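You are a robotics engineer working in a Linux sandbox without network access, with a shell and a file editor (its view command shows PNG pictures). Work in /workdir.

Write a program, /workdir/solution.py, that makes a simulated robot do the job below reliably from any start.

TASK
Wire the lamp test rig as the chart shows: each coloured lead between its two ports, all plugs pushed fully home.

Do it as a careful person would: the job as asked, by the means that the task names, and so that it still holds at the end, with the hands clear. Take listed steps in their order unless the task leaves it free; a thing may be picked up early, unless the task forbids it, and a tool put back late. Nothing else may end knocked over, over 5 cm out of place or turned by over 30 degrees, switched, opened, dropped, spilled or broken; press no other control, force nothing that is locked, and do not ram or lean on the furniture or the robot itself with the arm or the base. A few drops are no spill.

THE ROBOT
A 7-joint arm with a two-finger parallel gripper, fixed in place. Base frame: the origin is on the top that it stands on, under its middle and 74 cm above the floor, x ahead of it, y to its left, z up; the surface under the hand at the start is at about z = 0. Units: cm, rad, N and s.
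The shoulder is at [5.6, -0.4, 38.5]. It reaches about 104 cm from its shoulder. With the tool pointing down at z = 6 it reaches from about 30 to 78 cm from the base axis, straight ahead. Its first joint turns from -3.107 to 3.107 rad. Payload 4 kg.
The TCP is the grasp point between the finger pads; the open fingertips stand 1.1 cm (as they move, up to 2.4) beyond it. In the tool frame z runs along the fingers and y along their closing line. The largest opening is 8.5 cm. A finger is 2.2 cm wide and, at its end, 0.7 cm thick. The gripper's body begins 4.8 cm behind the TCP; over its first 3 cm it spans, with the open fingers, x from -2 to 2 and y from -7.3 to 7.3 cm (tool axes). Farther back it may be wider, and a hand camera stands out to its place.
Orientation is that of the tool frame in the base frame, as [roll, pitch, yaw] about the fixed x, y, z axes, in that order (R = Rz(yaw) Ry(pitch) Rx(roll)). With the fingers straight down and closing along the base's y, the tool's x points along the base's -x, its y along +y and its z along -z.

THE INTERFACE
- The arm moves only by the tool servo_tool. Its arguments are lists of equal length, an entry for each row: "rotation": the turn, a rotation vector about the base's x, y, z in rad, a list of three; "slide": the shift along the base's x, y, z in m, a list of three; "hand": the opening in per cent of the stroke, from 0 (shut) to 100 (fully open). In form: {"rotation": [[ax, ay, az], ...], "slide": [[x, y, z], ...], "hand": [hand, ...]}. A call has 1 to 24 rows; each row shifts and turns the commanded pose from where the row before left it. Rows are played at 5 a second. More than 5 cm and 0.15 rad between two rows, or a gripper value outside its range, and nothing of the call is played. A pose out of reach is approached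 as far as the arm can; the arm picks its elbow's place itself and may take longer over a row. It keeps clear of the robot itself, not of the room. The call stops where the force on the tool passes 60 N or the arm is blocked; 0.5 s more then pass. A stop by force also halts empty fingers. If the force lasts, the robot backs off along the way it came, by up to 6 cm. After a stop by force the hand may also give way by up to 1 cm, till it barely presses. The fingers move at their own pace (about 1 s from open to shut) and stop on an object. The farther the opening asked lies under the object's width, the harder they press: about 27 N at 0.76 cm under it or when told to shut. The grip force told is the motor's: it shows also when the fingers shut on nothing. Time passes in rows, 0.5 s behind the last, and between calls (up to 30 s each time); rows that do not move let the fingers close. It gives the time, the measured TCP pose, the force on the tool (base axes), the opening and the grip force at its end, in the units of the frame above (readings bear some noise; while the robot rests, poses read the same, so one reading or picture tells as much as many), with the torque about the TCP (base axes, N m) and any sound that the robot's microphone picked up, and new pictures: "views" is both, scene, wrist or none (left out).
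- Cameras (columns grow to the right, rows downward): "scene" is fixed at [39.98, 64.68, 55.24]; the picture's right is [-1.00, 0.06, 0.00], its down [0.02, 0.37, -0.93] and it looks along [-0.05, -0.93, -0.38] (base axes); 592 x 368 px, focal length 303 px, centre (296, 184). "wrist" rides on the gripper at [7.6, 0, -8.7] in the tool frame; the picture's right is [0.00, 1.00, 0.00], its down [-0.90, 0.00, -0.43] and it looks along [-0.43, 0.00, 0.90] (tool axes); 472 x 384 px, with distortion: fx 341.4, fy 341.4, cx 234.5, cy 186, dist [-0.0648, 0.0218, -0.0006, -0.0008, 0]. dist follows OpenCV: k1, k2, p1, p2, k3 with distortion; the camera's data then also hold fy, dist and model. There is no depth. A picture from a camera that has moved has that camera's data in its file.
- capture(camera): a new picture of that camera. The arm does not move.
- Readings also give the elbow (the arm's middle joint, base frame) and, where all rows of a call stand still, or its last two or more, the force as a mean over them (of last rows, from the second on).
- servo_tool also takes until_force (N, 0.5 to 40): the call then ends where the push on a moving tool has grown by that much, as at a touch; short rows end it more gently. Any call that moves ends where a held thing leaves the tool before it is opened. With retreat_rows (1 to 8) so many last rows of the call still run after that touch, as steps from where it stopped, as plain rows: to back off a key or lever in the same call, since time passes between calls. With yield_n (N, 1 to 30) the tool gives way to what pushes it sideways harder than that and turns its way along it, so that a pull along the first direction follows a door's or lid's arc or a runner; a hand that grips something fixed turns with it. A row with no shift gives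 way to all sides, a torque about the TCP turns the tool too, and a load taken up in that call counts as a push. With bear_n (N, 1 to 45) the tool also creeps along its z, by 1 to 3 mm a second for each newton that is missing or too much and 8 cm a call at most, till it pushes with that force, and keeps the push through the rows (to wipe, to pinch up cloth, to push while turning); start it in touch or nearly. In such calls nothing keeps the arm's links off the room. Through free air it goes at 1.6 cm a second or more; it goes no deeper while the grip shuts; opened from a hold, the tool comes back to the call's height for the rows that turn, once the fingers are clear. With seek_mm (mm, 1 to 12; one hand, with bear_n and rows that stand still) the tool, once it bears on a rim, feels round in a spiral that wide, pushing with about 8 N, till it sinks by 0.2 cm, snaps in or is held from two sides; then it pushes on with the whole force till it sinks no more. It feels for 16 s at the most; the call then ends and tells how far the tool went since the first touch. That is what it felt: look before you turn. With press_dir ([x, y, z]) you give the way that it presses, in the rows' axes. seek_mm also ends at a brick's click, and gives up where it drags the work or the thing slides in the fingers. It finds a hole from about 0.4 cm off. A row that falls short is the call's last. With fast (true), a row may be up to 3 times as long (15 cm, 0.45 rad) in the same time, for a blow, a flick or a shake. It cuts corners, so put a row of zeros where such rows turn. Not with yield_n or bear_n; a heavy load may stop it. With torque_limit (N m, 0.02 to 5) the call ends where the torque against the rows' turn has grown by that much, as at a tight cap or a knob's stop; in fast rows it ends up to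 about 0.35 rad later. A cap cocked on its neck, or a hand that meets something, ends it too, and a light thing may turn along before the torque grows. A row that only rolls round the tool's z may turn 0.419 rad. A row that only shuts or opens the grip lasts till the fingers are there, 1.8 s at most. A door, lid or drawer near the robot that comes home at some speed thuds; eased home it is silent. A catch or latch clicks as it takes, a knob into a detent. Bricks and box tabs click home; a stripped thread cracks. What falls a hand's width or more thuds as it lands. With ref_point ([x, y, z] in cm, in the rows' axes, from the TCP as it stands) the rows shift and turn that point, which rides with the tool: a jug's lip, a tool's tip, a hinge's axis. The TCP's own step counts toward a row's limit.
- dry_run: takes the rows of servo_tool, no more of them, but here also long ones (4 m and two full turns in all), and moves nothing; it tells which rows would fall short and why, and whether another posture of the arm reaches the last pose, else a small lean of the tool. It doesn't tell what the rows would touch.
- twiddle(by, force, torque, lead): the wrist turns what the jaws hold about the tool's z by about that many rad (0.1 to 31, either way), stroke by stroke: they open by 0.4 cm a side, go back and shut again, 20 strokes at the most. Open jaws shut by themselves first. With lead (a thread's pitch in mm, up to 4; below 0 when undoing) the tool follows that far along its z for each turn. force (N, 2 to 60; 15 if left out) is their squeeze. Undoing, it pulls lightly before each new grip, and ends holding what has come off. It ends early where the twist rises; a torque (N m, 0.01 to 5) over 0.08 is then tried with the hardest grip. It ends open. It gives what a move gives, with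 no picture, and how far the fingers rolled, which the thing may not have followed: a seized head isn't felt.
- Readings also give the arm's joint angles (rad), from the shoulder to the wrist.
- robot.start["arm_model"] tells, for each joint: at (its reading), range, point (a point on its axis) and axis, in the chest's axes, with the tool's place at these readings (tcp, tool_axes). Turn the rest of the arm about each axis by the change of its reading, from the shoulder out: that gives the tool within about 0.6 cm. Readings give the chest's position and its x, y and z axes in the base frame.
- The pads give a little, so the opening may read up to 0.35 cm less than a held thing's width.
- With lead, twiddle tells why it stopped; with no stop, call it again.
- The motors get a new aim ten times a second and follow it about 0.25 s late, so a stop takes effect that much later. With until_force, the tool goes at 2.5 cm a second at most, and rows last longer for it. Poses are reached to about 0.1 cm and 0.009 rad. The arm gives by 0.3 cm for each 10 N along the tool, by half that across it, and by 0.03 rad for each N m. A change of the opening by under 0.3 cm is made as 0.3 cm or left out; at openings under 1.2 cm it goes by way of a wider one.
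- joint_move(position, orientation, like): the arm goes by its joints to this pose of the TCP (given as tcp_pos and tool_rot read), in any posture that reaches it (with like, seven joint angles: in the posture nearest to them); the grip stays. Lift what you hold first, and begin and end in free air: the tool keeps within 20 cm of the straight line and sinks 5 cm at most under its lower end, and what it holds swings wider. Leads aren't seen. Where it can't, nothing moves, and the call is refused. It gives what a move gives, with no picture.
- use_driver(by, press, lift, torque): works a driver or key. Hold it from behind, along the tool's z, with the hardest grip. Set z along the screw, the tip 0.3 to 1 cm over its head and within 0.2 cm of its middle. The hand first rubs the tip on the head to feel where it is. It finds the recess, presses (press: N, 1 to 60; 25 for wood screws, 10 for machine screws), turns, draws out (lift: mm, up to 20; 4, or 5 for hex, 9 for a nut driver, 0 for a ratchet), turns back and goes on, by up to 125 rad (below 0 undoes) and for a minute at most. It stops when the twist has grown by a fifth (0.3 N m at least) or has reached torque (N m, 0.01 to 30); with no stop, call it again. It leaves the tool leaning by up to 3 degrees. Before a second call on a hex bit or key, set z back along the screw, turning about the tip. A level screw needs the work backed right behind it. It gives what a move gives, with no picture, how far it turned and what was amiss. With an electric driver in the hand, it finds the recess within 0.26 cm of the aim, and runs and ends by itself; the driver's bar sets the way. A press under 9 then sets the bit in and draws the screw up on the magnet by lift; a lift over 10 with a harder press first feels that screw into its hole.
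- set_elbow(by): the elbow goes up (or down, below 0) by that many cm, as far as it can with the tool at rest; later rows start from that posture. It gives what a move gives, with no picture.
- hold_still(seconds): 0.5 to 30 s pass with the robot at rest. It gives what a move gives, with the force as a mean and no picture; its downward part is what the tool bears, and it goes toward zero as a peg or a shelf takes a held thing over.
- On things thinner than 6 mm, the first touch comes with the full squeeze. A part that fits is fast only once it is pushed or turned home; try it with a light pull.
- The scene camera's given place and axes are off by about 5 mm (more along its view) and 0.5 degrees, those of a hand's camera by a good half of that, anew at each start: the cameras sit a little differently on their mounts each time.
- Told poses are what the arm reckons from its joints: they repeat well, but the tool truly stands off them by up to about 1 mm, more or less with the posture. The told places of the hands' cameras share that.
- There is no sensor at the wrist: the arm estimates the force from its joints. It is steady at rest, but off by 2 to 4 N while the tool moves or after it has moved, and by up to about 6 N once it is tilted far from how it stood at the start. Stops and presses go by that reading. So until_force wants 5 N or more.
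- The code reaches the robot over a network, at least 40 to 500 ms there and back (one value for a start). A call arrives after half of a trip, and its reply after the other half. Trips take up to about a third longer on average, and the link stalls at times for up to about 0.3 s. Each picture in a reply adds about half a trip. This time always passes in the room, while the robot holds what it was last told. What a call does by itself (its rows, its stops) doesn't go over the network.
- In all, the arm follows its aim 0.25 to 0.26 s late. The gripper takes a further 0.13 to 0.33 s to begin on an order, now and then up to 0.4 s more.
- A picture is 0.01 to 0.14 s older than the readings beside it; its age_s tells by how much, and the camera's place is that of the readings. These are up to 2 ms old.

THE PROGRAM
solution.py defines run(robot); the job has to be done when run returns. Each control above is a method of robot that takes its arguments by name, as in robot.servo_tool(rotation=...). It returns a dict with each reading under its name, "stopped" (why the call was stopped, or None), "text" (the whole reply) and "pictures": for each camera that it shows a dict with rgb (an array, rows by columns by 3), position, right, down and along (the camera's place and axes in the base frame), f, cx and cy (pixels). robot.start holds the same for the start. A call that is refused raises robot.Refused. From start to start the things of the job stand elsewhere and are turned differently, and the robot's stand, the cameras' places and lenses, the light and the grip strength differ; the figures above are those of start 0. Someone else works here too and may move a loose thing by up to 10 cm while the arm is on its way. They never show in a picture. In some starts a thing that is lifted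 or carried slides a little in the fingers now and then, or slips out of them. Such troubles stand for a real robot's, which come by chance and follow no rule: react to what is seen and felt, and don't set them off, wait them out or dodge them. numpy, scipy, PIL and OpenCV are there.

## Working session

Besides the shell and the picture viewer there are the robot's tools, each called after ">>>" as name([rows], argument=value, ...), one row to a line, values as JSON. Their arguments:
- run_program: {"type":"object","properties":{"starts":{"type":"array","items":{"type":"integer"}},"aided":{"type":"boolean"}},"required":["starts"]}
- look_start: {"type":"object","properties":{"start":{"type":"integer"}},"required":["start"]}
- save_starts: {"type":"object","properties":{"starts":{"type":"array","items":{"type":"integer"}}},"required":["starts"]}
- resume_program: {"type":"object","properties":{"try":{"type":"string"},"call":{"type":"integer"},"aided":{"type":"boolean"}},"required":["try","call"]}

Start 0 reads:
t: 0.0
tcp_pos: [31.39, -29.03, 29.22]
tool_rot: [-3.141, 0.0, 3.142]
force: [0.0, 0.0, 0.0]
torque: [0.0, 0.0, 0.0]
grip_width: 8.52
grip_force: 0.0
joint angles: [-0.806, 0.312, 0.063, 1.88, -0.023, 0.949, -2.262]
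elbow: [14.6, -9.8, 78.49]
chest position: [-0.02, 0.03, 38.47]
chest axes: [[1.0, -0.0002, 0.0], [0.0002, 1.0, 0.0], [0.0, 0.0, 1.0]]
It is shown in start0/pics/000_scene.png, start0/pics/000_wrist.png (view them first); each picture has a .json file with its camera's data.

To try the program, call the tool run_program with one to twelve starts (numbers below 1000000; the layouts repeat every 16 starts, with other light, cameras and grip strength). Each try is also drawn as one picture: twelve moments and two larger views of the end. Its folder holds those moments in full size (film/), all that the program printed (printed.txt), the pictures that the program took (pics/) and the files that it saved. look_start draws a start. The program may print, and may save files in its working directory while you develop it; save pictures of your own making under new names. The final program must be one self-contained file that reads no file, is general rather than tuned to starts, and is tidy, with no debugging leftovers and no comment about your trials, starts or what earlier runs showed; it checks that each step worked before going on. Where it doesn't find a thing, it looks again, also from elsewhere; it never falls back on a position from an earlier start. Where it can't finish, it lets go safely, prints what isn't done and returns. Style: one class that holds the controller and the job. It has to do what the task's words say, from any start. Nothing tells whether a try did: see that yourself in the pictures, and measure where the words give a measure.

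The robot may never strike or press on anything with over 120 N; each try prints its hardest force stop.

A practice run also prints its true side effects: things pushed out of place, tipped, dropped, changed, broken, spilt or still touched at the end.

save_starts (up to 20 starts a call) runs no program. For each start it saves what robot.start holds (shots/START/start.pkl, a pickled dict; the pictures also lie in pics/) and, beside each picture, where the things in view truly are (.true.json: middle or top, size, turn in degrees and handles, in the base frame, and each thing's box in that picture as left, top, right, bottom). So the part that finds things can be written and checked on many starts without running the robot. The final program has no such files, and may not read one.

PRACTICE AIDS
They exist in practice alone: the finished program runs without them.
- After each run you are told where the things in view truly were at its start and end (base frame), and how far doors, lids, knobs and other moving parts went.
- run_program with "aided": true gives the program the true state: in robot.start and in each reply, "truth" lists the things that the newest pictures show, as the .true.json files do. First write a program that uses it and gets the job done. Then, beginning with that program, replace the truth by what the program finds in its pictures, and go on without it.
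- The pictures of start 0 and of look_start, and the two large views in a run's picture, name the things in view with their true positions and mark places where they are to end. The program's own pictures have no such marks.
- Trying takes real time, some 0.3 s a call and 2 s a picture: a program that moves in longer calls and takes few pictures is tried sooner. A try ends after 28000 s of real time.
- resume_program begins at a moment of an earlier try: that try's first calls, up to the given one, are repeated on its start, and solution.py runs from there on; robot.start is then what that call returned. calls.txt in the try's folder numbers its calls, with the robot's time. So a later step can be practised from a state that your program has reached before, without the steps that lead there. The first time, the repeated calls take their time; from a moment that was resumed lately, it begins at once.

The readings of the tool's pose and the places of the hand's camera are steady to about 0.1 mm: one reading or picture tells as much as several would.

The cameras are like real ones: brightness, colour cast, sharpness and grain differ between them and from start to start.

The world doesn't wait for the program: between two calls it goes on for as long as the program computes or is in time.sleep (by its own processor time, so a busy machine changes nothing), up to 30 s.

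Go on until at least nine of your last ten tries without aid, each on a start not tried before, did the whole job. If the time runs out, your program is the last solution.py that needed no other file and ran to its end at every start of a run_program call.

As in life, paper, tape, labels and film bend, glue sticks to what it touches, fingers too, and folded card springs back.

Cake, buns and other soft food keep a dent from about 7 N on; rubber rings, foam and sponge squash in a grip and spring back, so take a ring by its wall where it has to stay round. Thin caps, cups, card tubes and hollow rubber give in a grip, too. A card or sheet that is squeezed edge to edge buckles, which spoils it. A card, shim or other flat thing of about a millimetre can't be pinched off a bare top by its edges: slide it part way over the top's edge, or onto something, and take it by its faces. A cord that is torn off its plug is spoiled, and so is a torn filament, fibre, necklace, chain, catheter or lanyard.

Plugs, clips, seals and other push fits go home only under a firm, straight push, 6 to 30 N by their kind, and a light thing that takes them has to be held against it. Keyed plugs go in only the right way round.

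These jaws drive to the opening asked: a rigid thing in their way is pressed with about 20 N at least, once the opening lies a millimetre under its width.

```bash
cd /workdir; ls -laR . | head -50; cat start0/pics/*.json; nproc; free -g; python3 -V; python3 -c "import cv2, scipy, numpy; print(cv2.__version__, scipy.__version__, numpy.__version__)"
```

```text
.:
total 16
drwxr-xr-x  4 agent agent 4096 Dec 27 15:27 .
drwxr-xr-x 22 root  root  4096 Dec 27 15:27 ..
drwxr-xr-x  2 agent agent 4096 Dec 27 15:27 pics
drwxr-xr-x  3 agent agent 4096 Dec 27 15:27 start0

./pics:
total 8
drwxr-xr-x 2 agent agent 4096 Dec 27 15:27 .
drwxr-xr-x 4 agent agent 4096 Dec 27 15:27 ..

./start0:
total 12
drwxr-xr-x 3 agent agent 4096 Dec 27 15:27 .
drwxr-xr-x 4 agent agent 4096 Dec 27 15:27 ..
drwxr-xr-x 2 agent agent 4096 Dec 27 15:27 pics

./start0/pics:
total 604
drwxr-xr-x 2 agent agent   4096 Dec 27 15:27 .
drwxr-xr-x 3 agent agent   4096 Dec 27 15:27 ..
-rw-r--r-- 1 agent agent    195 Jan  1  1970 000_scene.json
-rw-r--r-- 1 agent agent 346840 Jan  1  1970 000_scene.png
-rw-r--r-- 1 agent agent    274 Jan  1  1970 000_wrist.json
-rw-r--r-- 1 agent agent 250559 Jan  1  1970 000_wrist.png
{"position": [39.98, 64.68, 55.24], "right": [-0.9983, 0.0583, 0.0], "down": [0.0219, 0.3749, -0.9268], "along": [-0.0541, -0.9252, -0.3755], "f": 302.8, "cx": 296.0, "cy": 184.0, "age_s": 0.032}{"position": [23.67, -28.95, 38.02], "right": [-0.0008, 1.0, -0.0002], "down": [0.9031, 0.0008, 0.4294], "along": [0.4294, 0.0002, -0.9031], "f": 341.4, "cx": 234.5, "cy": 186.0, "fy": 341.4, "dist": [-0.0648, 0.0218, -0.0006, -0.0008, 0], "model": "radial", "age_s": 0.024}2
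               total        used        free      shared  buff/cache   available
Mem:               3           0           3           0           0           3
Swap:              0           0           0
Python 3.13.15
4.12.0 1.16.1 2.3.5
```

View /workdir/start0/pics/000_scene.png

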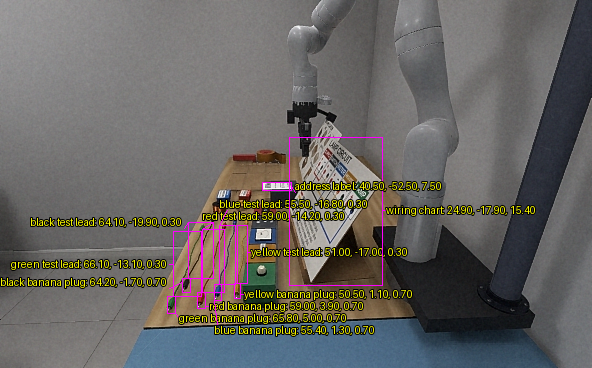

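View /workdir/start0/pics/000_wrist.png

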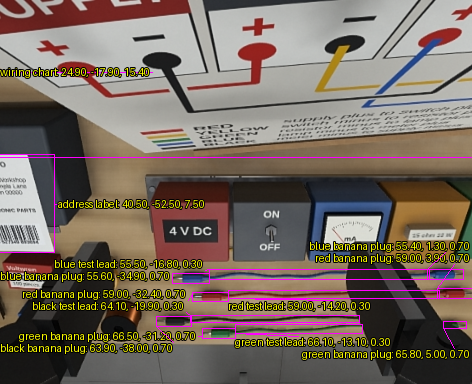

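>>> save_starts(starts=[0,1,2,3,4,5,6,7,8,9,10,11,12,13,14,15])

```text
shots/0: start.pkl, pics/000_scene.true.json, pics/000_wrist.true.json
shots/1: start.pkl, pics/000_scene.true.json, pics/000_wrist.true.json
shots/2: start.pkl, pics/000_scene.true.json, pics/000_wrist.true.json
shots/3: start.pkl, pics/000_scene.true.json, pics/000_wrist.true.json
shots/4: start.pkl, pics/000_scene.true.json, pics/000_wrist.true.json
shots/5: start.pkl, pics/000_scene.true.json, pics/000_wrist.true.json
shots/6: start.pkl, pics/000_scene.true.json, pics/000_wrist.true.json
shots/7: start.pkl, pics/000_scene.true.json, pics/000_wrist.true.json
shots/8: start.pkl, pics/000_scene.true.json, pics/000_wrist.true.json
shots/9: start.pkl, pics/000_scene.true.json, pics/000_wrist.true.json
shots/10: start.pkl, pics/000_scene.true.json, pics/000_wrist.true.json
shots/11: start.pkl, pics/000_scene.true.json, pics/000_wrist.true.json
shots/12: start.pkl, pics/000_scene.true.json, pics/000_wrist.true.json
shots/13: start.pkl, pics/000_scene.true.json, pics/000_wrist.true.json
shots/14: start.pkl, pics/000_scene.true.json, pics/000_wrist.true.json
shots/15: start.pkl, pics/000_scene.true.json, pics/000_wrist.true.json
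```

>>> look_start(start=1)

```text
t: 0.0
tcp_pos: [37.71, 39.2, 29.28]
tool_rot: [3.14, 0.001, -3.14]
force: [0.0, 0.0, 0.0]
torque: [0.0, 0.0, 0.0]
grip_width: 8.52
grip_force: 0.1
joint angles: [0.792, 0.564, -0.155, 1.473, 0.093, 1.11, 2.18]
elbow: [22.1, 15.59, 74.09]
chest position: [0.0, 0.01, 38.46]
chest axes: [[1.0, 0.0004, 0.0], [-0.0004, 1.0, 0.0], [0.0, 0.0, 1.0]]
pictures: runs/002_start1/pics/000_scene.png, runs/002_start1/pics/000_wrist.png
```

```bash
cd /workdir; ls -R shots/0 runs; cat shots/0/pics/000_scene.true.json; echo; cat shots/0/pics/000_wrist.true.json; python3 -c "
import pickle
d=pickle.load(open('shots/0/start.pkl','rb'))
for k,v in d.items():
    if k=='pictures':
        for c,p in v.items(): print(c,{a:(b if a!='rgb' else b.shape) for a,b in p.items()})
    else: print(k,v)
"
```

```text
runs:
002_start1

runs/002_start1:
pics

runs/002_start1/pics:
000_scene.json
000_scene.png
000_wrist.json
000_wrist.png

shots/0:
pics
start.pkl

shots/0/pics:
000_scene.json
000_scene.png
000_scene.true.json
000_wrist.json
000_wrist.png
000_wrist.true.json
{"time_s": 0.0, "things": [{"name": "red test lead", "centre": [59.0, -14.2, 0.3], "corners": [[59.0, -30.0, 0.7], [59.0, 1.6, 0.7], [59.0, 1.6, 0.7], [59.0, -30.0, 0.7]], "top_z": 0.7, "box": [202, 229, 224, 292]}, {"name": "red banana plug", "centre": [59.0, -32.4, 0.7], "size": [1.3, 1.3, 5.1], "yaw": 12.0, "tilt": 90, "foot_top_z": [0.0, 1.3]}, {"name": "red banana plug", "centre": [59.0, 3.9, 0.7], "size": [1.3, 1.3, 5.1], "yaw": 6.0, "tilt": 90, "foot_top_z": [0.0, 1.3], "box": [197, 292, 205, 308]}, {"name": "yellow test lead", "centre": [51.0, -17.0, 0.3], "corners": [[51.4, -32.8, 0.7], [50.6, -1.2, 0.7], [50.6, -1.2, 0.7], [51.4, -32.8, 0.7]], "top_z": 0.7, "box": [237, 225, 247, 283]},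 {"name": "yellow banana plug", "centre": [50.5, 1.1, 0.7], "size": [1.3, 1.3, 5.1], "yaw": -32.0, "tilt": 90, "foot_top_z": [0.0, 1.3], "box": [234, 283, 240, 298]}, {"name": "green test lead", "centre": [66.1, -13.1, 0.3], "corners": [[66.5, -28.9, 0.7], [65.8, 2.7, 0.7], [65.8, 2.7, 0.7], [66.5, -28.9, 0.7]], "top_z": 0.7, "box": [173, 231, 201, 296]}, {"name": "green banana plug", "centre": [66.5, -31.2, 0.7], "size": [1.3, 1.3, 5.1], "yaw": -21.0, "tilt": 90, "foot_top_z": [0.0, 1.3]}, {"name": "green banana plug", "centre": [65.8, 5.0, 0.7], "size": [1.3, 1.3, 5.1], "yaw": -51.0, "tilt": 90, "foot_top_z": [0.0, 1.3], "box": [167, 296, 175, 313]}, {"name": "blue test lead", "centre": [55.5, -16.8, 0.3], "corners": [[55.6, -32.6, 0.7], [55.4, -1.0, 0.7], [55.4, -1.0, 0.7], [55.6, -32.6, 0.7]], "top_z": 0.7, "box": [219, 225, 235, 284]}, {"name": "blue banana plug", "centre": [55.6, -34.9, 0.7], "size": [1.3, 1.3, 5.1], "yaw": -168.0, "tilt": 90, "foot_top_z": [0.0, 1.3]}, {"name": "blue banana plug", "centre": [55.4, 1.3, 0.7], "size": [1.3, 1.3, 5.1], "yaw": -170.0, "tilt": 90, "foot_top_z": [0.0, 1.3], "box": [214, 284, 221, 300]}, {"name": "black test lead", "centre": [64.1, -19.9, 0.3], "corners": [[64.0, -35.7, 0.7], [64.1, -4.0, 0.7], [64.1, -4.0, 0.7], [64.0, -35.7, 0.7]], "top_z": 0.7, "box": [188, 222, 213, 278]}, {"name": "black banana plug", "centre": [63.9, -38.0, 0.7], "size": [1.3, 1.3, 5.1], "yaw": -23.0, "tilt": 90, "foot_top_z": [0.0, 1.3]}, {"name": "black banana plug", "centre": [64.2, -1.7, 0.7], "size": [1.3, 1.3, 5.1], "yaw": -52.0, "tilt": 90, "foot_top_z": [0.0, 1.3], "box": [182, 278, 190, 292]}, {"name": "wiring chart", "centre": [24.9, -17.9, 15.4], "size": [42.0, 19.5, 30.7], "yaw": 95.0, "tilt": 0, "foot_top_z": [0.0, 30.7], "box": [289,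 137, 382, 285]}, {"name": "address label", "centre": [40.5, -52.5, 7.5], "size": [7.6, 11.4, 0.0], "yaw": 90.0, "tilt": 0, "foot_top_z": [7.5, 7.6], "box": [262, 182, 291, 190]}]}
{"time_s": 0.0, "things": [{"name": "red test lead", "centre": [59.0, -14.2, 0.3], "corners": [[59.0, -30.0, 0.7], [59.0, 1.6, 0.7], [59.0, 1.6, 0.7], [59.0, -30.0, 0.7]], "top_z": 0.7, "box": [228, 290, 439, 298]}, {"name": "red banana plug", "centre": [59.0, -32.4, 0.7], "size": [1.3, 1.3, 5.1], "yaw": 12.0, "tilt": 90, "foot_top_z": [0.0, 1.3], "box": [192, 292, 228, 301]}, {"name": "red banana plug", "centre": [59.0, 3.9, 0.7], "size": [1.3, 1.3, 5.1], "yaw": 6.0, "tilt": 90, "foot_top_z": [0.0, 1.3], "box": [437, 288, 472, 298]}, {"name": "yellow test lead", "centre": [51.0, -17.0, 0.3], "corners": [[51.4, -32.8, 0.7], [50.6, -1.2, 0.7], [50.6, -1.2, 0.7], [51.4, -32.8, 0.7]], "top_z": 0.7}, {"name": "yellow banana plug", "centre": [50.5, 1.1, 0.7], "size": [1.3, 1.3, 5.1], "yaw": -32.0, "tilt": 90, "foot_top_z": [0.0, 1.3]}, {"name": "green test lead", "centre": [66.1, -13.1, 0.3], "corners": [[66.5, -28.9, 0.7], [65.8, 2.7, 0.7], [65.8, 2.7, 0.7], [66.5, -28.9, 0.7]], "top_z": 0.7, "box": [235, 324, 362, 333]}, {"name": "green banana plug", "centre": [66.5, -31.2, 0.7], "size": [1.3, 1.3, 5.1], "yaw": -21.0, "tilt": 90, "foot_top_z": [0.0, 1.3], "box": [202, 328, 235, 338]}, {"name": "green banana plug", "centre": [65.8, 5.0, 0.7], "size": [1.3, 1.3, 5.1], "yaw": -51.0, "tilt": 90, "foot_top_z": [0.0, 1.3], "box": [443, 321, 466, 328]}, {"name": "blue test lead", "centre": [55.5, -16.8, 0.3], "corners": [[55.6, -32.6, 0.7], [55.4, -1.0, 0.7], [55.4, -1.0, 0.7], [55.6, -32.6, 0.7]], "top_z": 0.7, "box": [209, 269, 429, 279]}, {"name": "blue banana plug", "centre": [55.6, -34.9, 0.7], "size":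 [1.3, 1.3, 5.1], "yaw": -168.0, "tilt": 90, "foot_top_z": [0.0, 1.3], "box": [172, 273, 209, 283]}, {"name": "blue banana plug", "centre": [55.4, 1.3, 0.7], "size": [1.3, 1.3, 5.1], "yaw": -170.0, "tilt": 90, "foot_top_z": [0.0, 1.3], "box": [427, 269, 463, 279]}, {"name": "black test lead", "centre": [64.1, -19.9, 0.3], "corners": [[64.0, -35.7, 0.7], [64.1, -4.0, 0.7], [64.1, -4.0, 0.7], [64.0, -35.7, 0.7]], "top_z": 0.7, "box": [190, 315, 359, 322]}, {"name": "black banana plug", "centre": [63.9, -38.0, 0.7], "size": [1.3, 1.3, 5.1], "yaw": -23.0, "tilt": 90, "foot_top_z": [0.0, 1.3], "box": [156, 316, 191, 326]}, {"name": "black banana plug", "centre": [64.2, -1.7, 0.7], "size": [1.3, 1.3, 5.1], "yaw": -52.0, "tilt": 90, "foot_top_z": [0.0, 1.3]}, {"name": "wiring chart", "centre": [24.9, -17.9, 15.4], "size": [42.0, 19.5, 30.7], "yaw": 95.0, "tilt": 0, "foot_top_z": [0.0, 30.7], "box": [-17, -15, 485, 157]}, {"name": "address label", "centre": [40.5, -52.5, 7.5], "size": [7.6, 11.4, 0.0], "yaw": 90.0, "tilt": 0, "foot_top_z": [7.5, 7.6], "box": [-17, 154, 54, 252]}]}stopped None
text t: 0.0
tcp_pos: [31.39, -29.03, 29.22]
tool_rot: [-3.141, 0.0, 3.142]
force: [0.0, 0.0, 0.0]
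torque: [0.0, 0.0, 0.0]
grip_width: 8.52
grip_force: 0.0
joint angles: [-0.806, 0.312, 0.063, 1.88, -0.023, 0.949, -2.262]
elbow: [14.6, -9.8, 78.49]
chest position: [-0.02, 0.03, 38.47]
chest axes: [[1.0, -0.0002, 0.0], [0.0002, 1.0, 0.0], [0.0, 0.0, 1.0]]
t 0.0
tcp_pos [31.39, -29.03, 29.22]
tool_rot [-3.141, 0.0, 3.142]
force [0.0, 0.0, 0.0]
torque [0.0, 0.0, 0.0]
grip_width 8.52
grip_force 0.0
joint angles [-0.806, 0.312, 0.063, 1.88, -0.023, 0.949, -2.262]
elbow [14.6, -9.8, 78.49]
chest position [-0.02, 0.03, 38.47]
chest axes [[1.0, -0.0002, 0.0], [0.0002, 1.0, 0.0], [0.0, 0.0, 1.0]]
scene {'position': array([39.98, 64.68, 55.24]), 'right': array([-0.9983,  0.0583,  0.    ]), 'down': array([ 0.0219,  0.3749, -0.9268]), 'along': array([-0.0541, -0.9252, -0.3755]), 'f': 302.8, 'cx': 296.0, 'cy': 184.0, 'age_s': 0.032, 'rgb': (368, 592, 3)}
wrist {'position': array([ 23.67, -28.95,  38.02]), 'right': array([-8.e-04,  1.e+00, -2.e-04]), 'down': array([9.031e-01, 8.000e-04, 4.294e-01]), 'along': array([ 4.294e-01,  2.000e-04, -9.031e-01]), 'f': 341.4, 'cx': 234.5, 'cy': 186.0, 'fy': 341.4, 'dist': array([-0.0648,  0.0218, -0.0006, -0.0008,  0.    ]), 'model': 'radial', 'age_s': 0.024, 'rgb': (384, 472, 3)}
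arm_model {'at': [-0.80634, 0.31294, 0.06283, 1.87972, -0.02321, 0.94946, -2.26212], 'range': [[-3.05433, 3.05433], [-2.19911, 2.19911], [-3.05433, 3.05433], [0.03491, 2.53073], [-3.05433, 3.05433], [-2.04204, 2.04204], [-3.05433, 3.05433]], 'point': [[6.0, 0.0, -12.83], [5.61, -0.37, 0.0], [9.63, -5.49, 20.02], [14.6, -9.75, 40.02], [25.89, -22.4, 27.88], [31.39, -29.03, 21.72], [31.4, -29.02, 4.97]], 'axis': [[0.0, 0.0, 1.0], [0.7218, 0.6921, 0.0], [-0.213, 0.2222, -0.9514], [0.7617, 0.6477, -0.0193], [-0.5181, 0.6267, 0.582], [0.7705, 0.6374, -0.0004], [0.0002, 0.0004, 1.0]], 'slides': [False, False, False, False, False, False, False], 'tcp': [31.4, -29.03, -9.23], 'tool_axes': [[-1.0, 0.0002, 0.0002], [0.0002, 1.0, -0.0004], [-0.0002, -0.0004, -1.0]]}
```

```bash
cd /workdir; mkdir -p v; python3 -c "
import pickle,cv2,numpy as np
for cam in ['scene','wrist']:
  for g in range(2):
    ims=[pickle.load(open(f'shots/{i}/start.pkl','rb'))['pictures'][cam]['rgb'] for i in range(g*8,g*8+8)]
    ims=[cv2.putText(np.ascontiguousarray(m),str(g*8+i),(5,20),0,0.7,(255,255,0),2) for i,m in enumerate(ims)]
    print([m.shape for m in ims])
    if cam=='scene':
      ims.append(ims[0]*0)
      M=np.vstack([np.hstack(ims[r*3:r*3+3]) for r in range(3)])
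    else:
      M=np.vstack([np.hstack(ims[r*4:r*4+4]) for r in range(2)])
    cv2.imwrite(f'v/{cam}{g}.png',M[:,:,::-1])
"
```

```text
[(368, 592, 3), (368, 592, 3), (368, 592, 3), (368, 592, 3), (368, 592, 3), (368, 592, 3), (368, 592, 3), (368, 592, 3)]
[(368, 592, 3), (368, 592, 3), (368, 592, 3), (368, 592, 3), (368, 592, 3), (368, 592, 3), (368, 592, 3), (368, 592, 3)]
[(384, 472, 3), (384, 472, 3), (384, 472, 3), (384, 472, 3), (384, 472, 3), (384, 472, 3), (384, 472, 3), (384, 472, 3)]
[(384, 472, 3), (384, 472, 3), (384, 472, 3), (384, 472, 3), (384, 472, 3), (384, 472, 3), (384, 472, 3), (384, 472, 3)]
```

View /workdir/v/scene0.png

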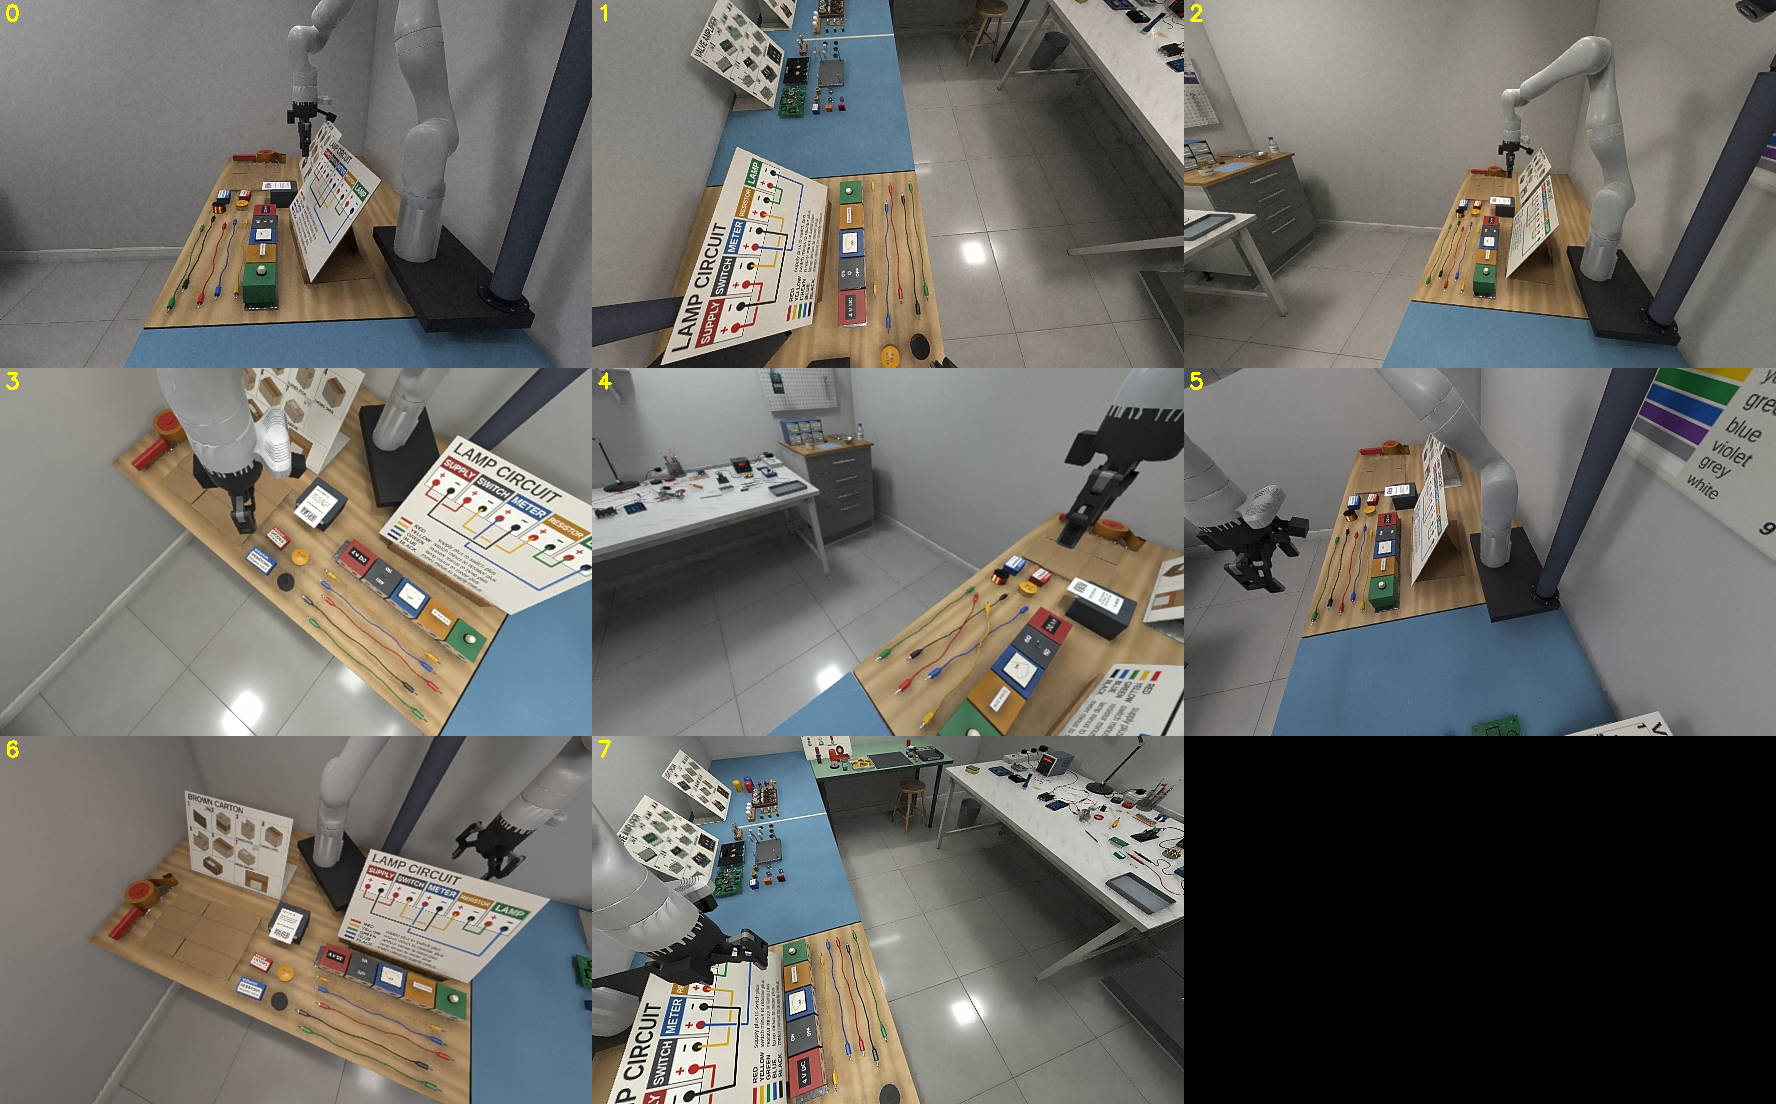

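View /workdir/v/wrist0.png

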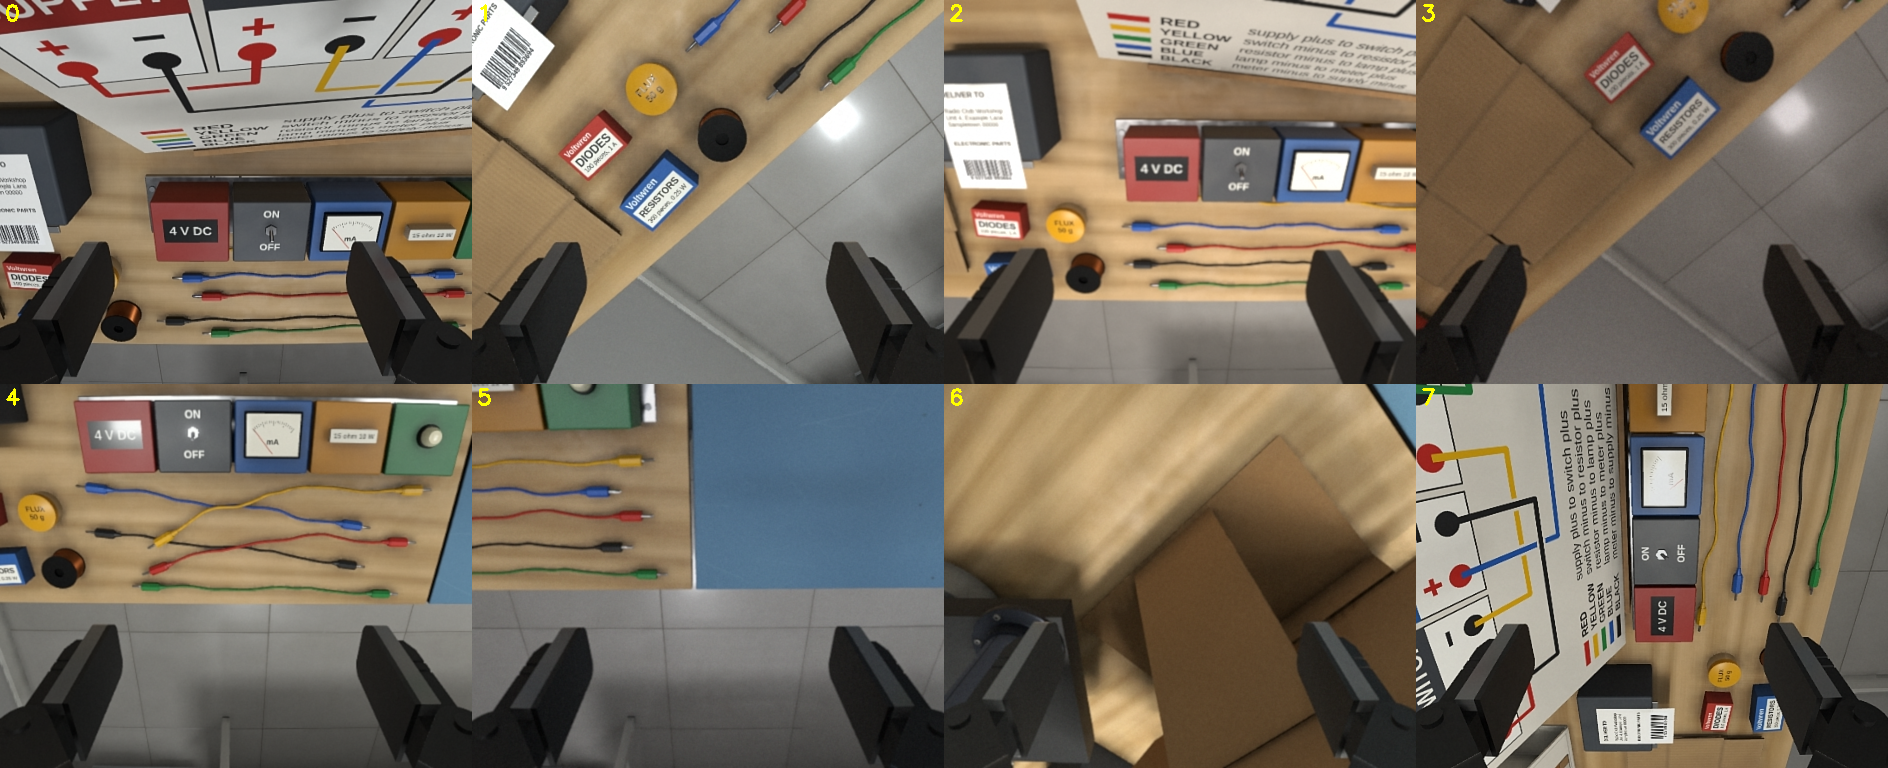

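View /workdir/v/scene1.png

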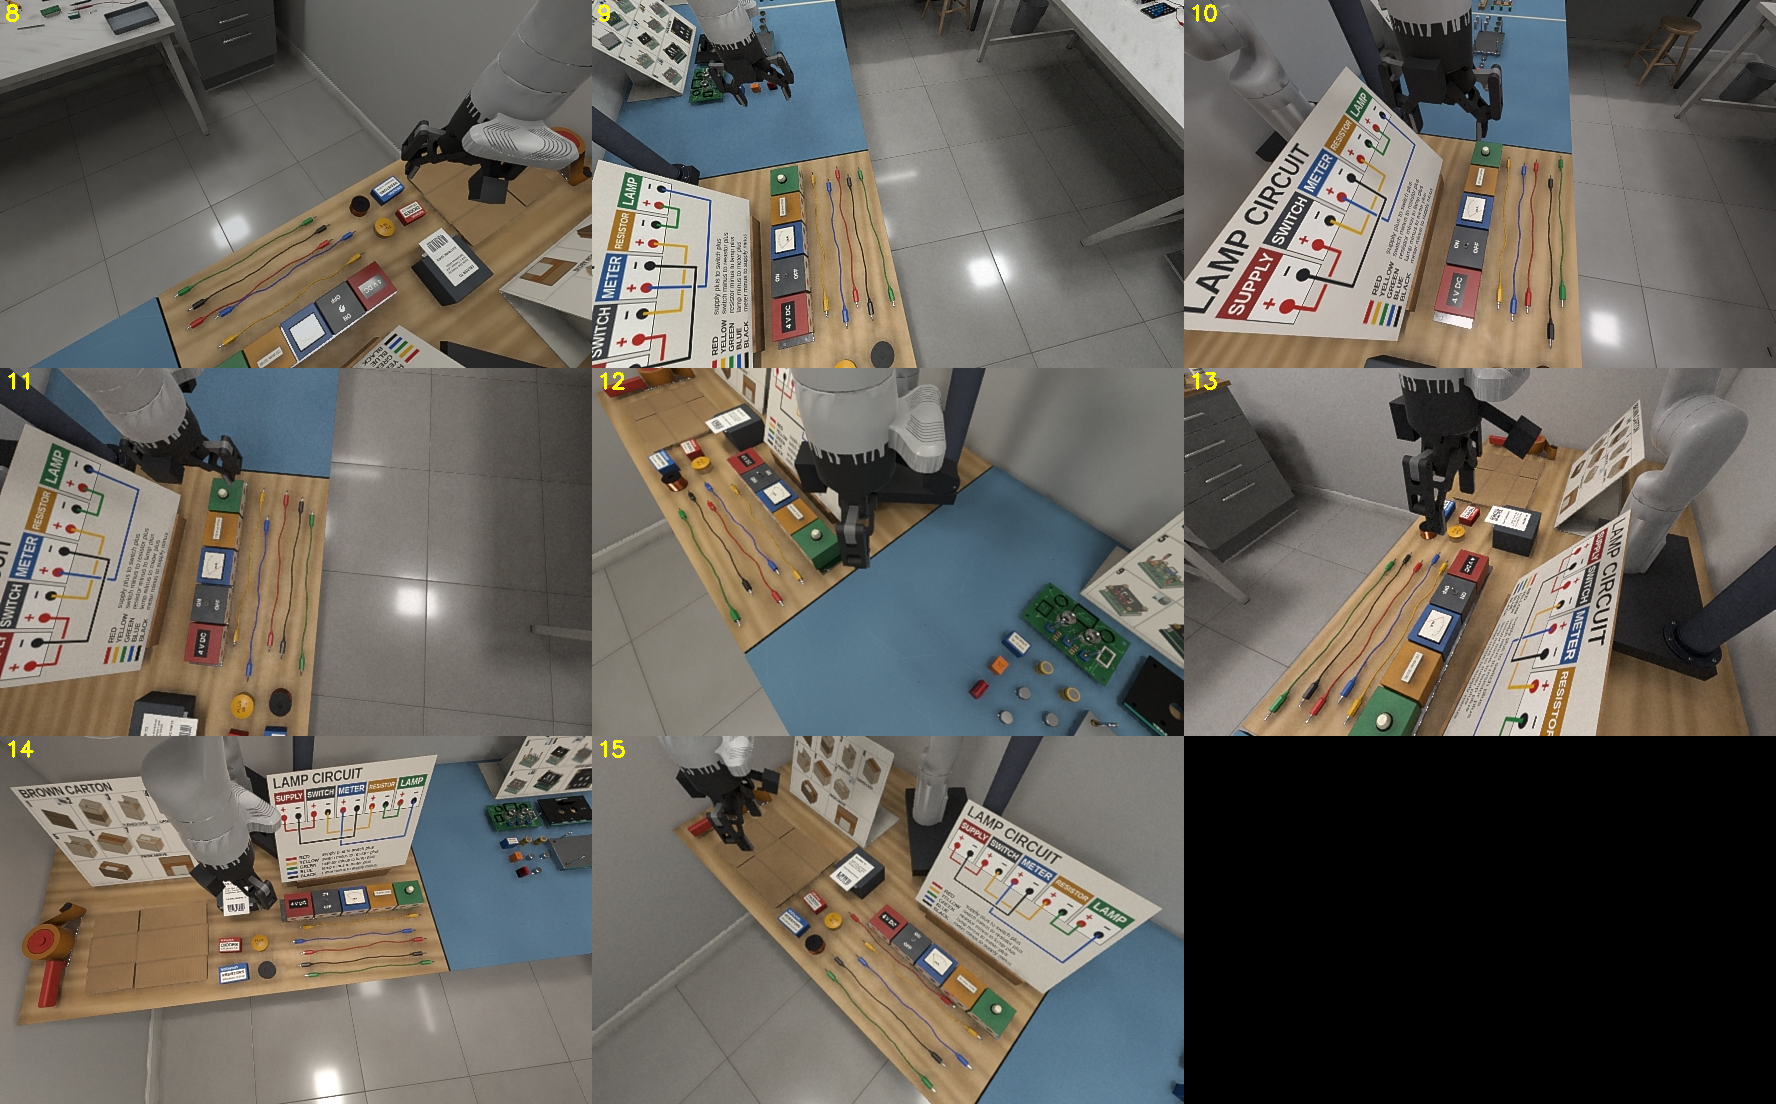

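View /workdir/v/wrist1.png

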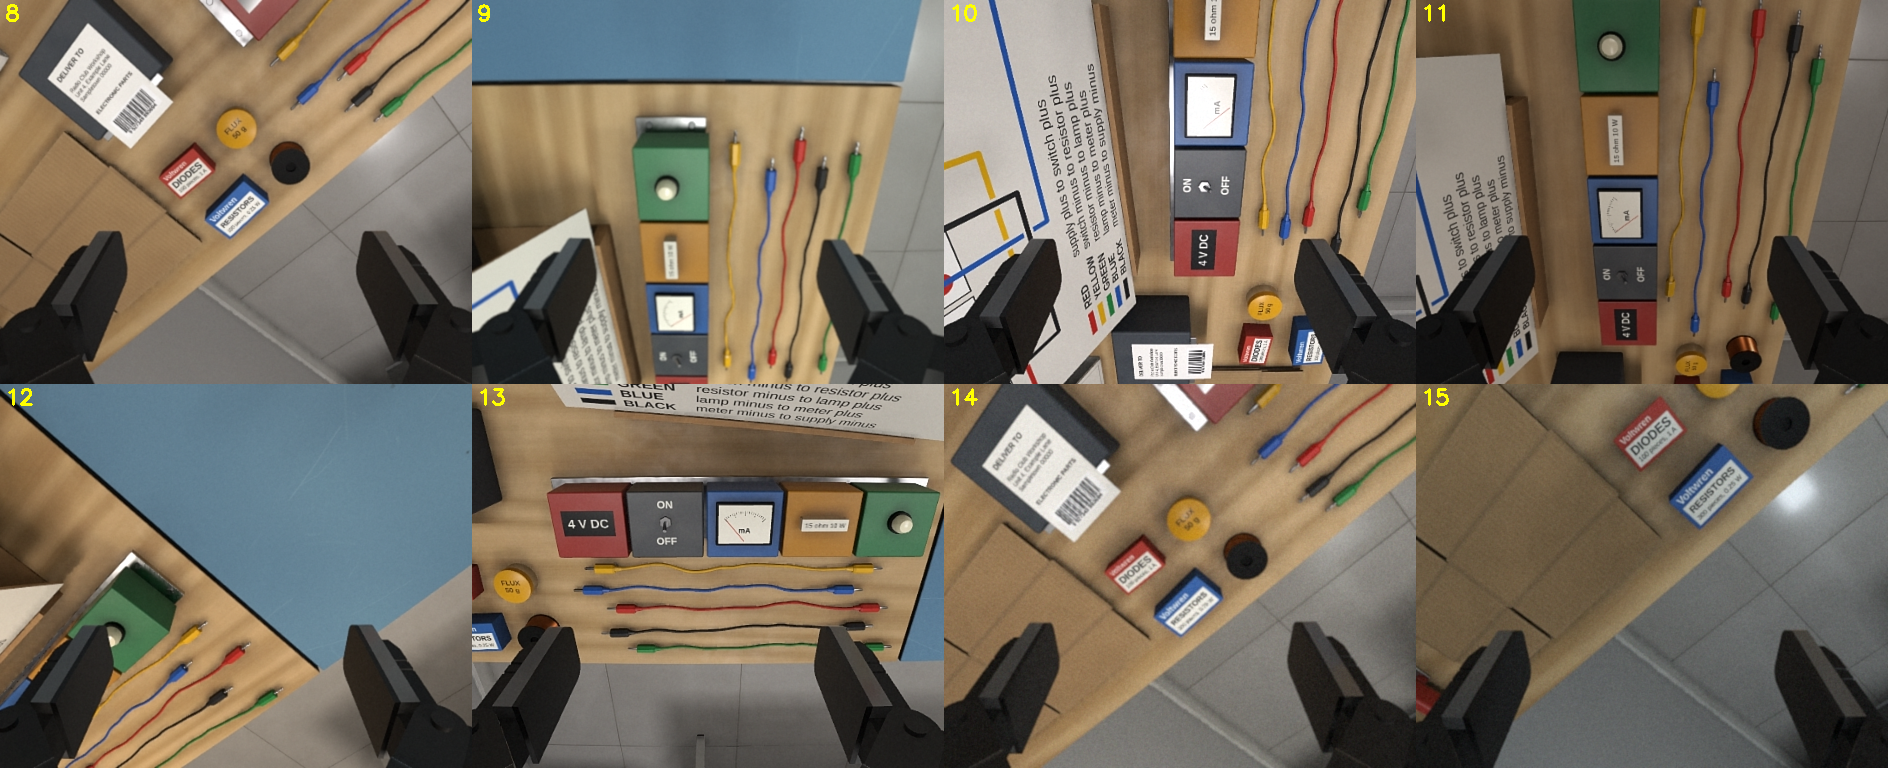

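```bash
cd /workdir; python3 -c "
import pickle,json,numpy as np
for i in range(16):
    d=pickle.load(open(f'shots/{i}/start.pkl','rb'))
    T={}
    for c in ['scene','wrist']:
        for t in json.load(open(f'shots/{i}/pics/000_{c}.true.json'))['things']:
            T[(t['name'],tuple(t['centre']))]=t
    print(i,'tcp',d['tcp_pos'],d['tool_rot'],'chest',d['chest position'],'cam',d['pictures']['scene']['position'],d['pictures']['scene']['f'], 'q',d['joint angles'])
    w=d['pictures']['wrist']; print('   wrist',w['position']-np.array(d['tcp_pos']),w['along'],w['f'],w['cx'],w['cy'],w['dist'])
    print('   ',[(k[0].replace(' banana plug',''),k[1][:2]) for k,t in T.items() if 'plug' in k[0]])
    print('   ',[(k[0],k[1],t.get('yaw')) for k,t in T.items() if 'plug' not in k[0] and 'lead' not in k[0]])
"
```

```text
0 tcp [31.39, -29.03, 29.22] [-3.141, 0.0, 3.142] chest [-0.02, 0.03, 38.47] cam [39.98 64.68 55.24] 302.8 q [-0.806, 0.312, 0.063, 1.88, -0.023, 0.949, -2.262]
   wrist [-7.72  0.08  8.8 ] [ 4.294e-01  2.000e-04 -9.031e-01] 341.4 234.5 186.0 [-0.0648  0.0218 -0.0006 -0.0008  0.    ]
    [('red', (59.0, -32.4)), ('red', (59.0, 3.9)), ('yellow', (50.5, 1.1)), ('green', (66.5, -31.2)), ('green', (65.8, 5.0)), ('blue', (55.6, -34.9)), ('blue', (55.4, 1.3)), ('black', (63.9, -38.0)), ('black', (64.2, -1.7))]
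    [('wiring chart', (24.9, -17.9, 15.4), 95.0), ('address label', (40.5, -52.5, 7.5), 90.0)]
1 tcp [37.71, 39.2, 29.28] [3.14, 0.001, -3.14] chest [0.0, 0.01, 38.46] cam [21.91 50.11 71.05] 197.3 q [0.792, 0.564, -0.155, 1.473, 0.093, 1.11, 2.18]
   wrist [-7.7  -0.12  8.74] [ 0.4314  0.0022 -0.9022] 341.4 234.5 186.0 [-0.0648  0.0218 -0.0006 -0.0008  0.    ]
    [('red', (29.2, 47.1)), ('red', (3.5, 72.8)), ('yellow', (22.2, 43.0)), ('yellow', (-2.6, 69.5)), ('green', (34.9, 53.0)), ('green', (9.0, 78.5)), ('blue', (31.1, 38.9)), ('blue', (7.3, 66.2)), ('black', (35.9, 47.3)), ('black', (9.9, 72.7))]
    [('copper wire reel', (41.3, 40.7, 1.6), 135.0)]
2 tcp [36.94, -31.69, 33.77] [-3.141, 0.0, 3.141] chest [-0.01, -0.01, 38.48] cam [40.03 64.68 71.22] 228.5 q [-0.749, 0.379, 0.073, 1.614, -0.03, 1.15, -2.314]
   wrist [-7.66  0.12  8.74] [ 4.305e-01  7.000e-04 -9.026e-01] 341.4 234.5 186.0 [-0.0648  0.0218 -0.0006 -0.0008  0.    ]
    [('red', (59.0, -32.4)), ('red', (59.0, 3.9)), ('yellow', (52.5, 4.5)), ('green', (66.0, -33.6)), ('green', (66.3, 2.7)), ('blue', (55.4, -37.2)), ('blue', (55.7, -0.9)), ('black', (62.0, -37.3)), ('black', (62.4, -1.0))]
    [('wiring chart', (25.7, -18.1, 15.4), 84.0), ('address label', (40.5, -52.5, 7.5), 90.0)]
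3 tcp [46.0, 29.91, 32.82] [-3.141, 0.0, 3.142] chest [-0.0, 0.0, 38.48] cam [39.99 49.91 71.03] 235.9 q [0.471, 0.532, -0.272, 1.421, 0.147, 1.21, 2.381]
   wrist [-7.66  0.11  8.74] [ 4.304e-01  3.000e-04 -9.026e-01] 341.4 234.5 186.0 [-0.0648  0.0218 -0.0006 -0.0008  0.    ]
    [('red', (29.2, 47.1)), ('red', (3.5, 72.8)), ('yellow', (27.4, 39.6)), ('yellow', (2.0, 65.6)), ('green', (34.5, 52.9)), ('green', (9.1, 78.9)), ('blue', (29.7, 42.3)), ('blue', (4.0, 67.9)), ('black', (35.4, 46.4)), ('black', (10.2, 72.5))]
    [('address label', (30.4, 19.8, 7.5), 135.0)]
4 tcp [44.3, 25.0, 38.13] [3.141, 0.002, 3.142] chest [-0.0, -0.01, 38.48] cam [40.22 64.82 55.15] 213.4 q [0.279, 0.415, -0.447, 1.457, 0.182, 1.309, 2.403]
   wrist [-7.77  0.02  8.75] [ 4.317e-01  3.000e-04 -9.020e-01] 341.4 234.5 186.0 [-0.0648  0.0218 -0.0006 -0.0008  0.    ]
    [('red', (58.5, 13.2)), ('red', (54.0, 48.9)), ('yellow', (53.8, 14.5)), ('yellow', (46.4, 49.3)), ('green', (61.5, 11.7)), ('green', (62.6, 47.9)), ('blue', (46.4, 5.8)), ('blue', (51.5, 41.7)), ('black', (52.9, 6.0)), ('black', (57.7, 41.9))]
    [('wiring chart', (20.1, 31.8, 15.4), 82.0)]
5 tcp [54.36, 13.24, 33.64] [-3.142, 0.0, -3.142] chest [-0.04, 0.01, 38.47] cam [21.95 49.77 71.11] 230.2 q [-0.206, 0.656, -0.85, 1.384, 0.492, 1.319, 2.482]
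   wrist [-7.66  0.14  8.77] [ 0.43   -0.0019 -0.9029] 341.4 234.5 186.0 [-0.0648  0.0218 -0.0006 -0.0008  0.    ]
    [('red', (59.0, 3.9)), ('yellow', (52.2, 4.5)), ('green', (67.1, 5.3)), ('blue', (55.9, 0.2)), ('black', (63.2, 1.0))]
    []
6 tcp [-18.78, 32.67, 27.83] [3.14, 0.0, -3.142] chest [-0.0, -0.0, 38.48] cam [39.94 49.85 71.06] 210.4 q [2.567, 0.401, 0.478, 1.84, -0.223, 0.951, 1.15]
   wrist [-7.66  0.05  8.72] [ 4.291e-01  8.000e-04 -9.032e-01] 341.4 234.5 186.0 [-0.0648  0.0218 -0.0006 -0.0008  0.    ]
    [('red', (29.2, 47.1)), ('red', (3.5, 72.8)), ('yellow', (25.7, 39.7)), ('yellow', (0.8, 66.1)), ('green', (37.0, 51.0)), ('green', (11.4, 76.8)), ('blue', (27.6, 42.5)), ('blue', (2.8, 69.0)), ('black', (36.1, 46.4)), ('black', (10.5, 72.2))]
    [('wiring chart', (-5.9, 37.9, 15.4), 135.0)]
7 tcp [17.01, 42.69, 34.62] [-3.14, 0.0, -3.14] chest [-0.0, 0.0, 38.49] cam [39.81 65.06 71.08] 210.0 q [1.253, 0.372, -0.087, 1.599, 0.035, 1.175, 1.794]
   wrist [-7.75 -0.03  8.74] [ 4.306e-01 -7.000e-04 -9.025e-01] 341.4 234.5 186.0 [-0.0648  0.0218 -0.0006 -0.0008  0.    ]
    [('red', (32.3, 59.0)), ('red', (-3.9, 59.0)), ('yellow', (37.4, 50.3)), ('yellow', (1.2, 52.1)), ('green', (31.1, 66.1)), ('blue', (32.0, 55.1)), ('blue', (-4.3, 55.2)), ('black', (35.9, 62.1)), ('black', (-0.5, 62.1))]
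    [('wiring chart', (18.0, 30.3, 15.4), 180.0), ('address label', (52.5, 40.5, 7.5), 180.0)]
8 tcp [31.33, 33.61, 36.17] [-3.14, 0.0, -3.14] chest [0.01, -0.0, 38.49] cam [ 5.17 50.04 71.06] 273.1 q [0.836, 0.314, -0.115, 1.63, 0.04, 1.201, 2.182]
   wrist [-7.71 -0.05  8.76] [ 0.4321 -0.001  -0.9018] 341.4 234.5 186.0 [-0.0648  0.0218 -0.0006 -0.0008  0.    ]
    [('red', (28.6, 48.1)), ('red', (2.8, 73.6)), ('yellow', (27.0, 39.5)), ('yellow', (1.2, 65.1)), ('green', (33.9, 53.7)), ('green', (8.5, 79.6)), ('blue', (32.4, 42.4)), ('blue', (6.6, 68.0)), ('black', (32.6, 49.6)), ('black', (6.6, 74.9))]
    [('address label', (30.4, 19.8, 7.5), 135.0)]
9 tcp [-8.92, 48.36, 29.03] [-3.141, 0.0, -3.142] chest [0.01, 0.0, 38.49] cam [39.84 65.04 71.05] 263.3 q [1.735, 0.578, -0.216, 1.464, 0.131, 1.112, 1.166]
   wrist [-7.61 -0.1   8.75] [ 0.4298  0.0013 -0.9029] 341.4 234.5 186.0 [-0.0648  0.0218 -0.0006 -0.0008  0.    ]
    [('red', (32.3, 59.0)), ('red', (-3.9, 59.0)), ('yellow', (32.8, 51.6)), ('yellow', (-3.5, 51.4)), ('green', (34.0, 67.6)), ('green', (-2.3, 65.8)), ('blue', (36.1, 55.9)), ('blue', (-0.1, 55.9)), ('black', (35.9, 62.1)), ('black', (-0.5, 62.1))]
    [('wiring chart', (23.4, 26.4, 15.4), -177.0)]
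10 tcp [16.2, 41.07, 31.75] [3.14, 0.0, 3.141] chest [0.02, -0.0, 38.49] cam [39.81 49.97 55.07] 231.3 q [1.222, 0.365, -0.141, 1.712, 0.058, 1.066, 1.761]
   wrist [-7.6   0.11  8.77] [ 0.4309  0.0022 -0.9024] 341.4 234.5 186.0 [-0.0648  0.0218 -0.0006 -0.0008  0.    ]
    [('red', (32.3, 59.0)), ('red', (-3.9, 59.0)), ('yellow', (32.7, 52.9)), ('yellow', (-3.6, 50.9)), ('green', (29.8, 66.2)), ('green', (-6.5, 66.2)), ('blue', (34.3, 56.0)), ('blue', (-2.0, 55.6)), ('black', (37.4, 63.8)), ('black', (1.1, 63.3))]
    [('wiring chart', (23.3, 25.1, 15.4), -176.0)]
11 tcp [4.29, 47.74, 31.08] [3.14, 0.0, -3.141] chest [0.0, -0.0, 38.49] cam [21.91 64.99 70.84] 283.9 q [1.497, 0.49, -0.162, 1.538, 0.086, 1.121, 1.463]
   wrist [-7.65 -0.08  8.74] [ 0.4306  0.0015 -0.9025] 341.4 234.5 186.0 [-0.0648  0.0218 -0.0006 -0.0008  0.    ]
    [('red', (32.3, 59.0)), ('red', (-3.9, 59.0)), ('yellow', (32.1, 50.5)), ('yellow', (-4.1, 52.6)), ('green', (37.1, 67.1)), ('green', (0.8, 66.2)), ('blue', (39.7, 54.7)), ('blue', (3.4, 54.7)), ('black', (33.8, 62.1)), ('black', (-2.5, 63.1))]
    [('wiring chart', (19.6, 22.8, 15.4), 177.0)]
12 tcp [9.03, 45.08, 27.42] [-3.142, 0.0, -3.14] chest [-0.0, 0.01, 38.47] cam [ 5.01 64.82 55.07] 256.0 q [1.384, 0.482, -0.168, 1.688, 0.094, 0.981, 1.555]
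   wrist [-7.56 -0.06  8.75] [ 0.4295  0.001  -0.9031] 341.4 234.5 186.0 [-0.0648  0.0218 -0.0006 -0.0008  0.    ]
    [('red', (56.3, 20.0)), ('red', (30.5, 45.6)), ('yellow', (52.0, 13.5)), ('yellow', (27.2, 40.0)), ('green', (62.8, 23.4)), ('green', (38.3, 50.2)), ('blue', (60.1, 13.0)), ('blue', (33.7, 37.9)), ('black', (63.2, 16.9)), ('black', (38.1, 43.2))]
    []
13 tcp [35.17, 24.44, 34.44] [3.141, 0.0, 3.141] chest [0.01, 0.0, 38.47] cam [22.09 49.78 55.11] 264.1 q [0.463, 0.255, -0.29, 1.787, 0.08, 1.114, 2.36]
   wrist [-7.74  0.    8.76] [ 4.295e-01 -2.000e-04 -9.031e-01] 341.4 234.5 186.0 [-0.0648  0.0218 -0.0006 -0.0008  0.    ]
    [('red', (54.0, 12.7)), ('red', (54.0, 48.9)), ('yellow', (47.5, 10.4)), ('yellow', (47.6, 46.7)), ('green', (61.3, 15.0)), ('green', (61.2, 51.3)), ('blue', (50.9, 8.3)), ('blue', (50.9, 44.6)), ('black', (58.3, 11.2)), ('black', (57.3, 47.5))]
    [('wiring chart', (19.9, 32.0, 15.4), 85.0)]
14 tcp [31.95, 32.06, 32.61] [-3.142, 0.0, 3.141] chest [-0.01, -0.01, 38.5] cam [39.92 49.93 71.03] 221.3 q [0.798, 0.332, -0.117, 1.73, 0.044, 1.082, 2.211]
   wrist [-7.64 -0.15  8.79] [ 0.43   -0.001  -0.9028] 341.4 234.5 186.0 [-0.0648  0.0218 -0.0006 -0.0008  0.    ]
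    [('red', (29.2, 47.1)), ('red', (3.5, 72.8)), ('yellow', (23.0, 41.7)), ('yellow', (-2.6, 67.5)), ('green', (33.9, 52.3)), ('green', (8.6, 78.3)), ('blue', (28.4, 42.5)), ('blue', (3.2, 68.7)), ('black', (32.8, 48.8)), ('black', (7.7, 75.0))]
    [('address label', (30.4, 19.8, 7.5), 135.0)]
15 tcp [47.31, 26.8, 32.9] [3.141, 0.004, -3.138] chest [-0.0, 0.0, 38.49] cam [22.   64.86 71.04] 250.7 q [0.311, 0.536, -0.426, 1.443, 0.23, 1.21, 2.379]
   wrist [-7.55 -0.02  8.74] [ 4.323e-01  6.000e-04 -9.018e-01] 341.4 234.5 186.0 [-0.0648  0.0218 -0.0006 -0.0008  0.    ]
    [('red', (30.4, 31.9)), ('red', (4.9, 57.7)), ('yellow', (25.9, 41.2)), ('yellow', (-0.8, 65.7)), ('green', (36.5, 49.5)), ('green', (12.0, 76.2)), ('blue', (27.8, 45.8)), ('blue', (2.7, 71.9)), ('black', (34.7, 45.4)), ('black', (9.1, 71.1))]
    [('address label', (30.4, 19.8, 7.5), 135.0)]
```

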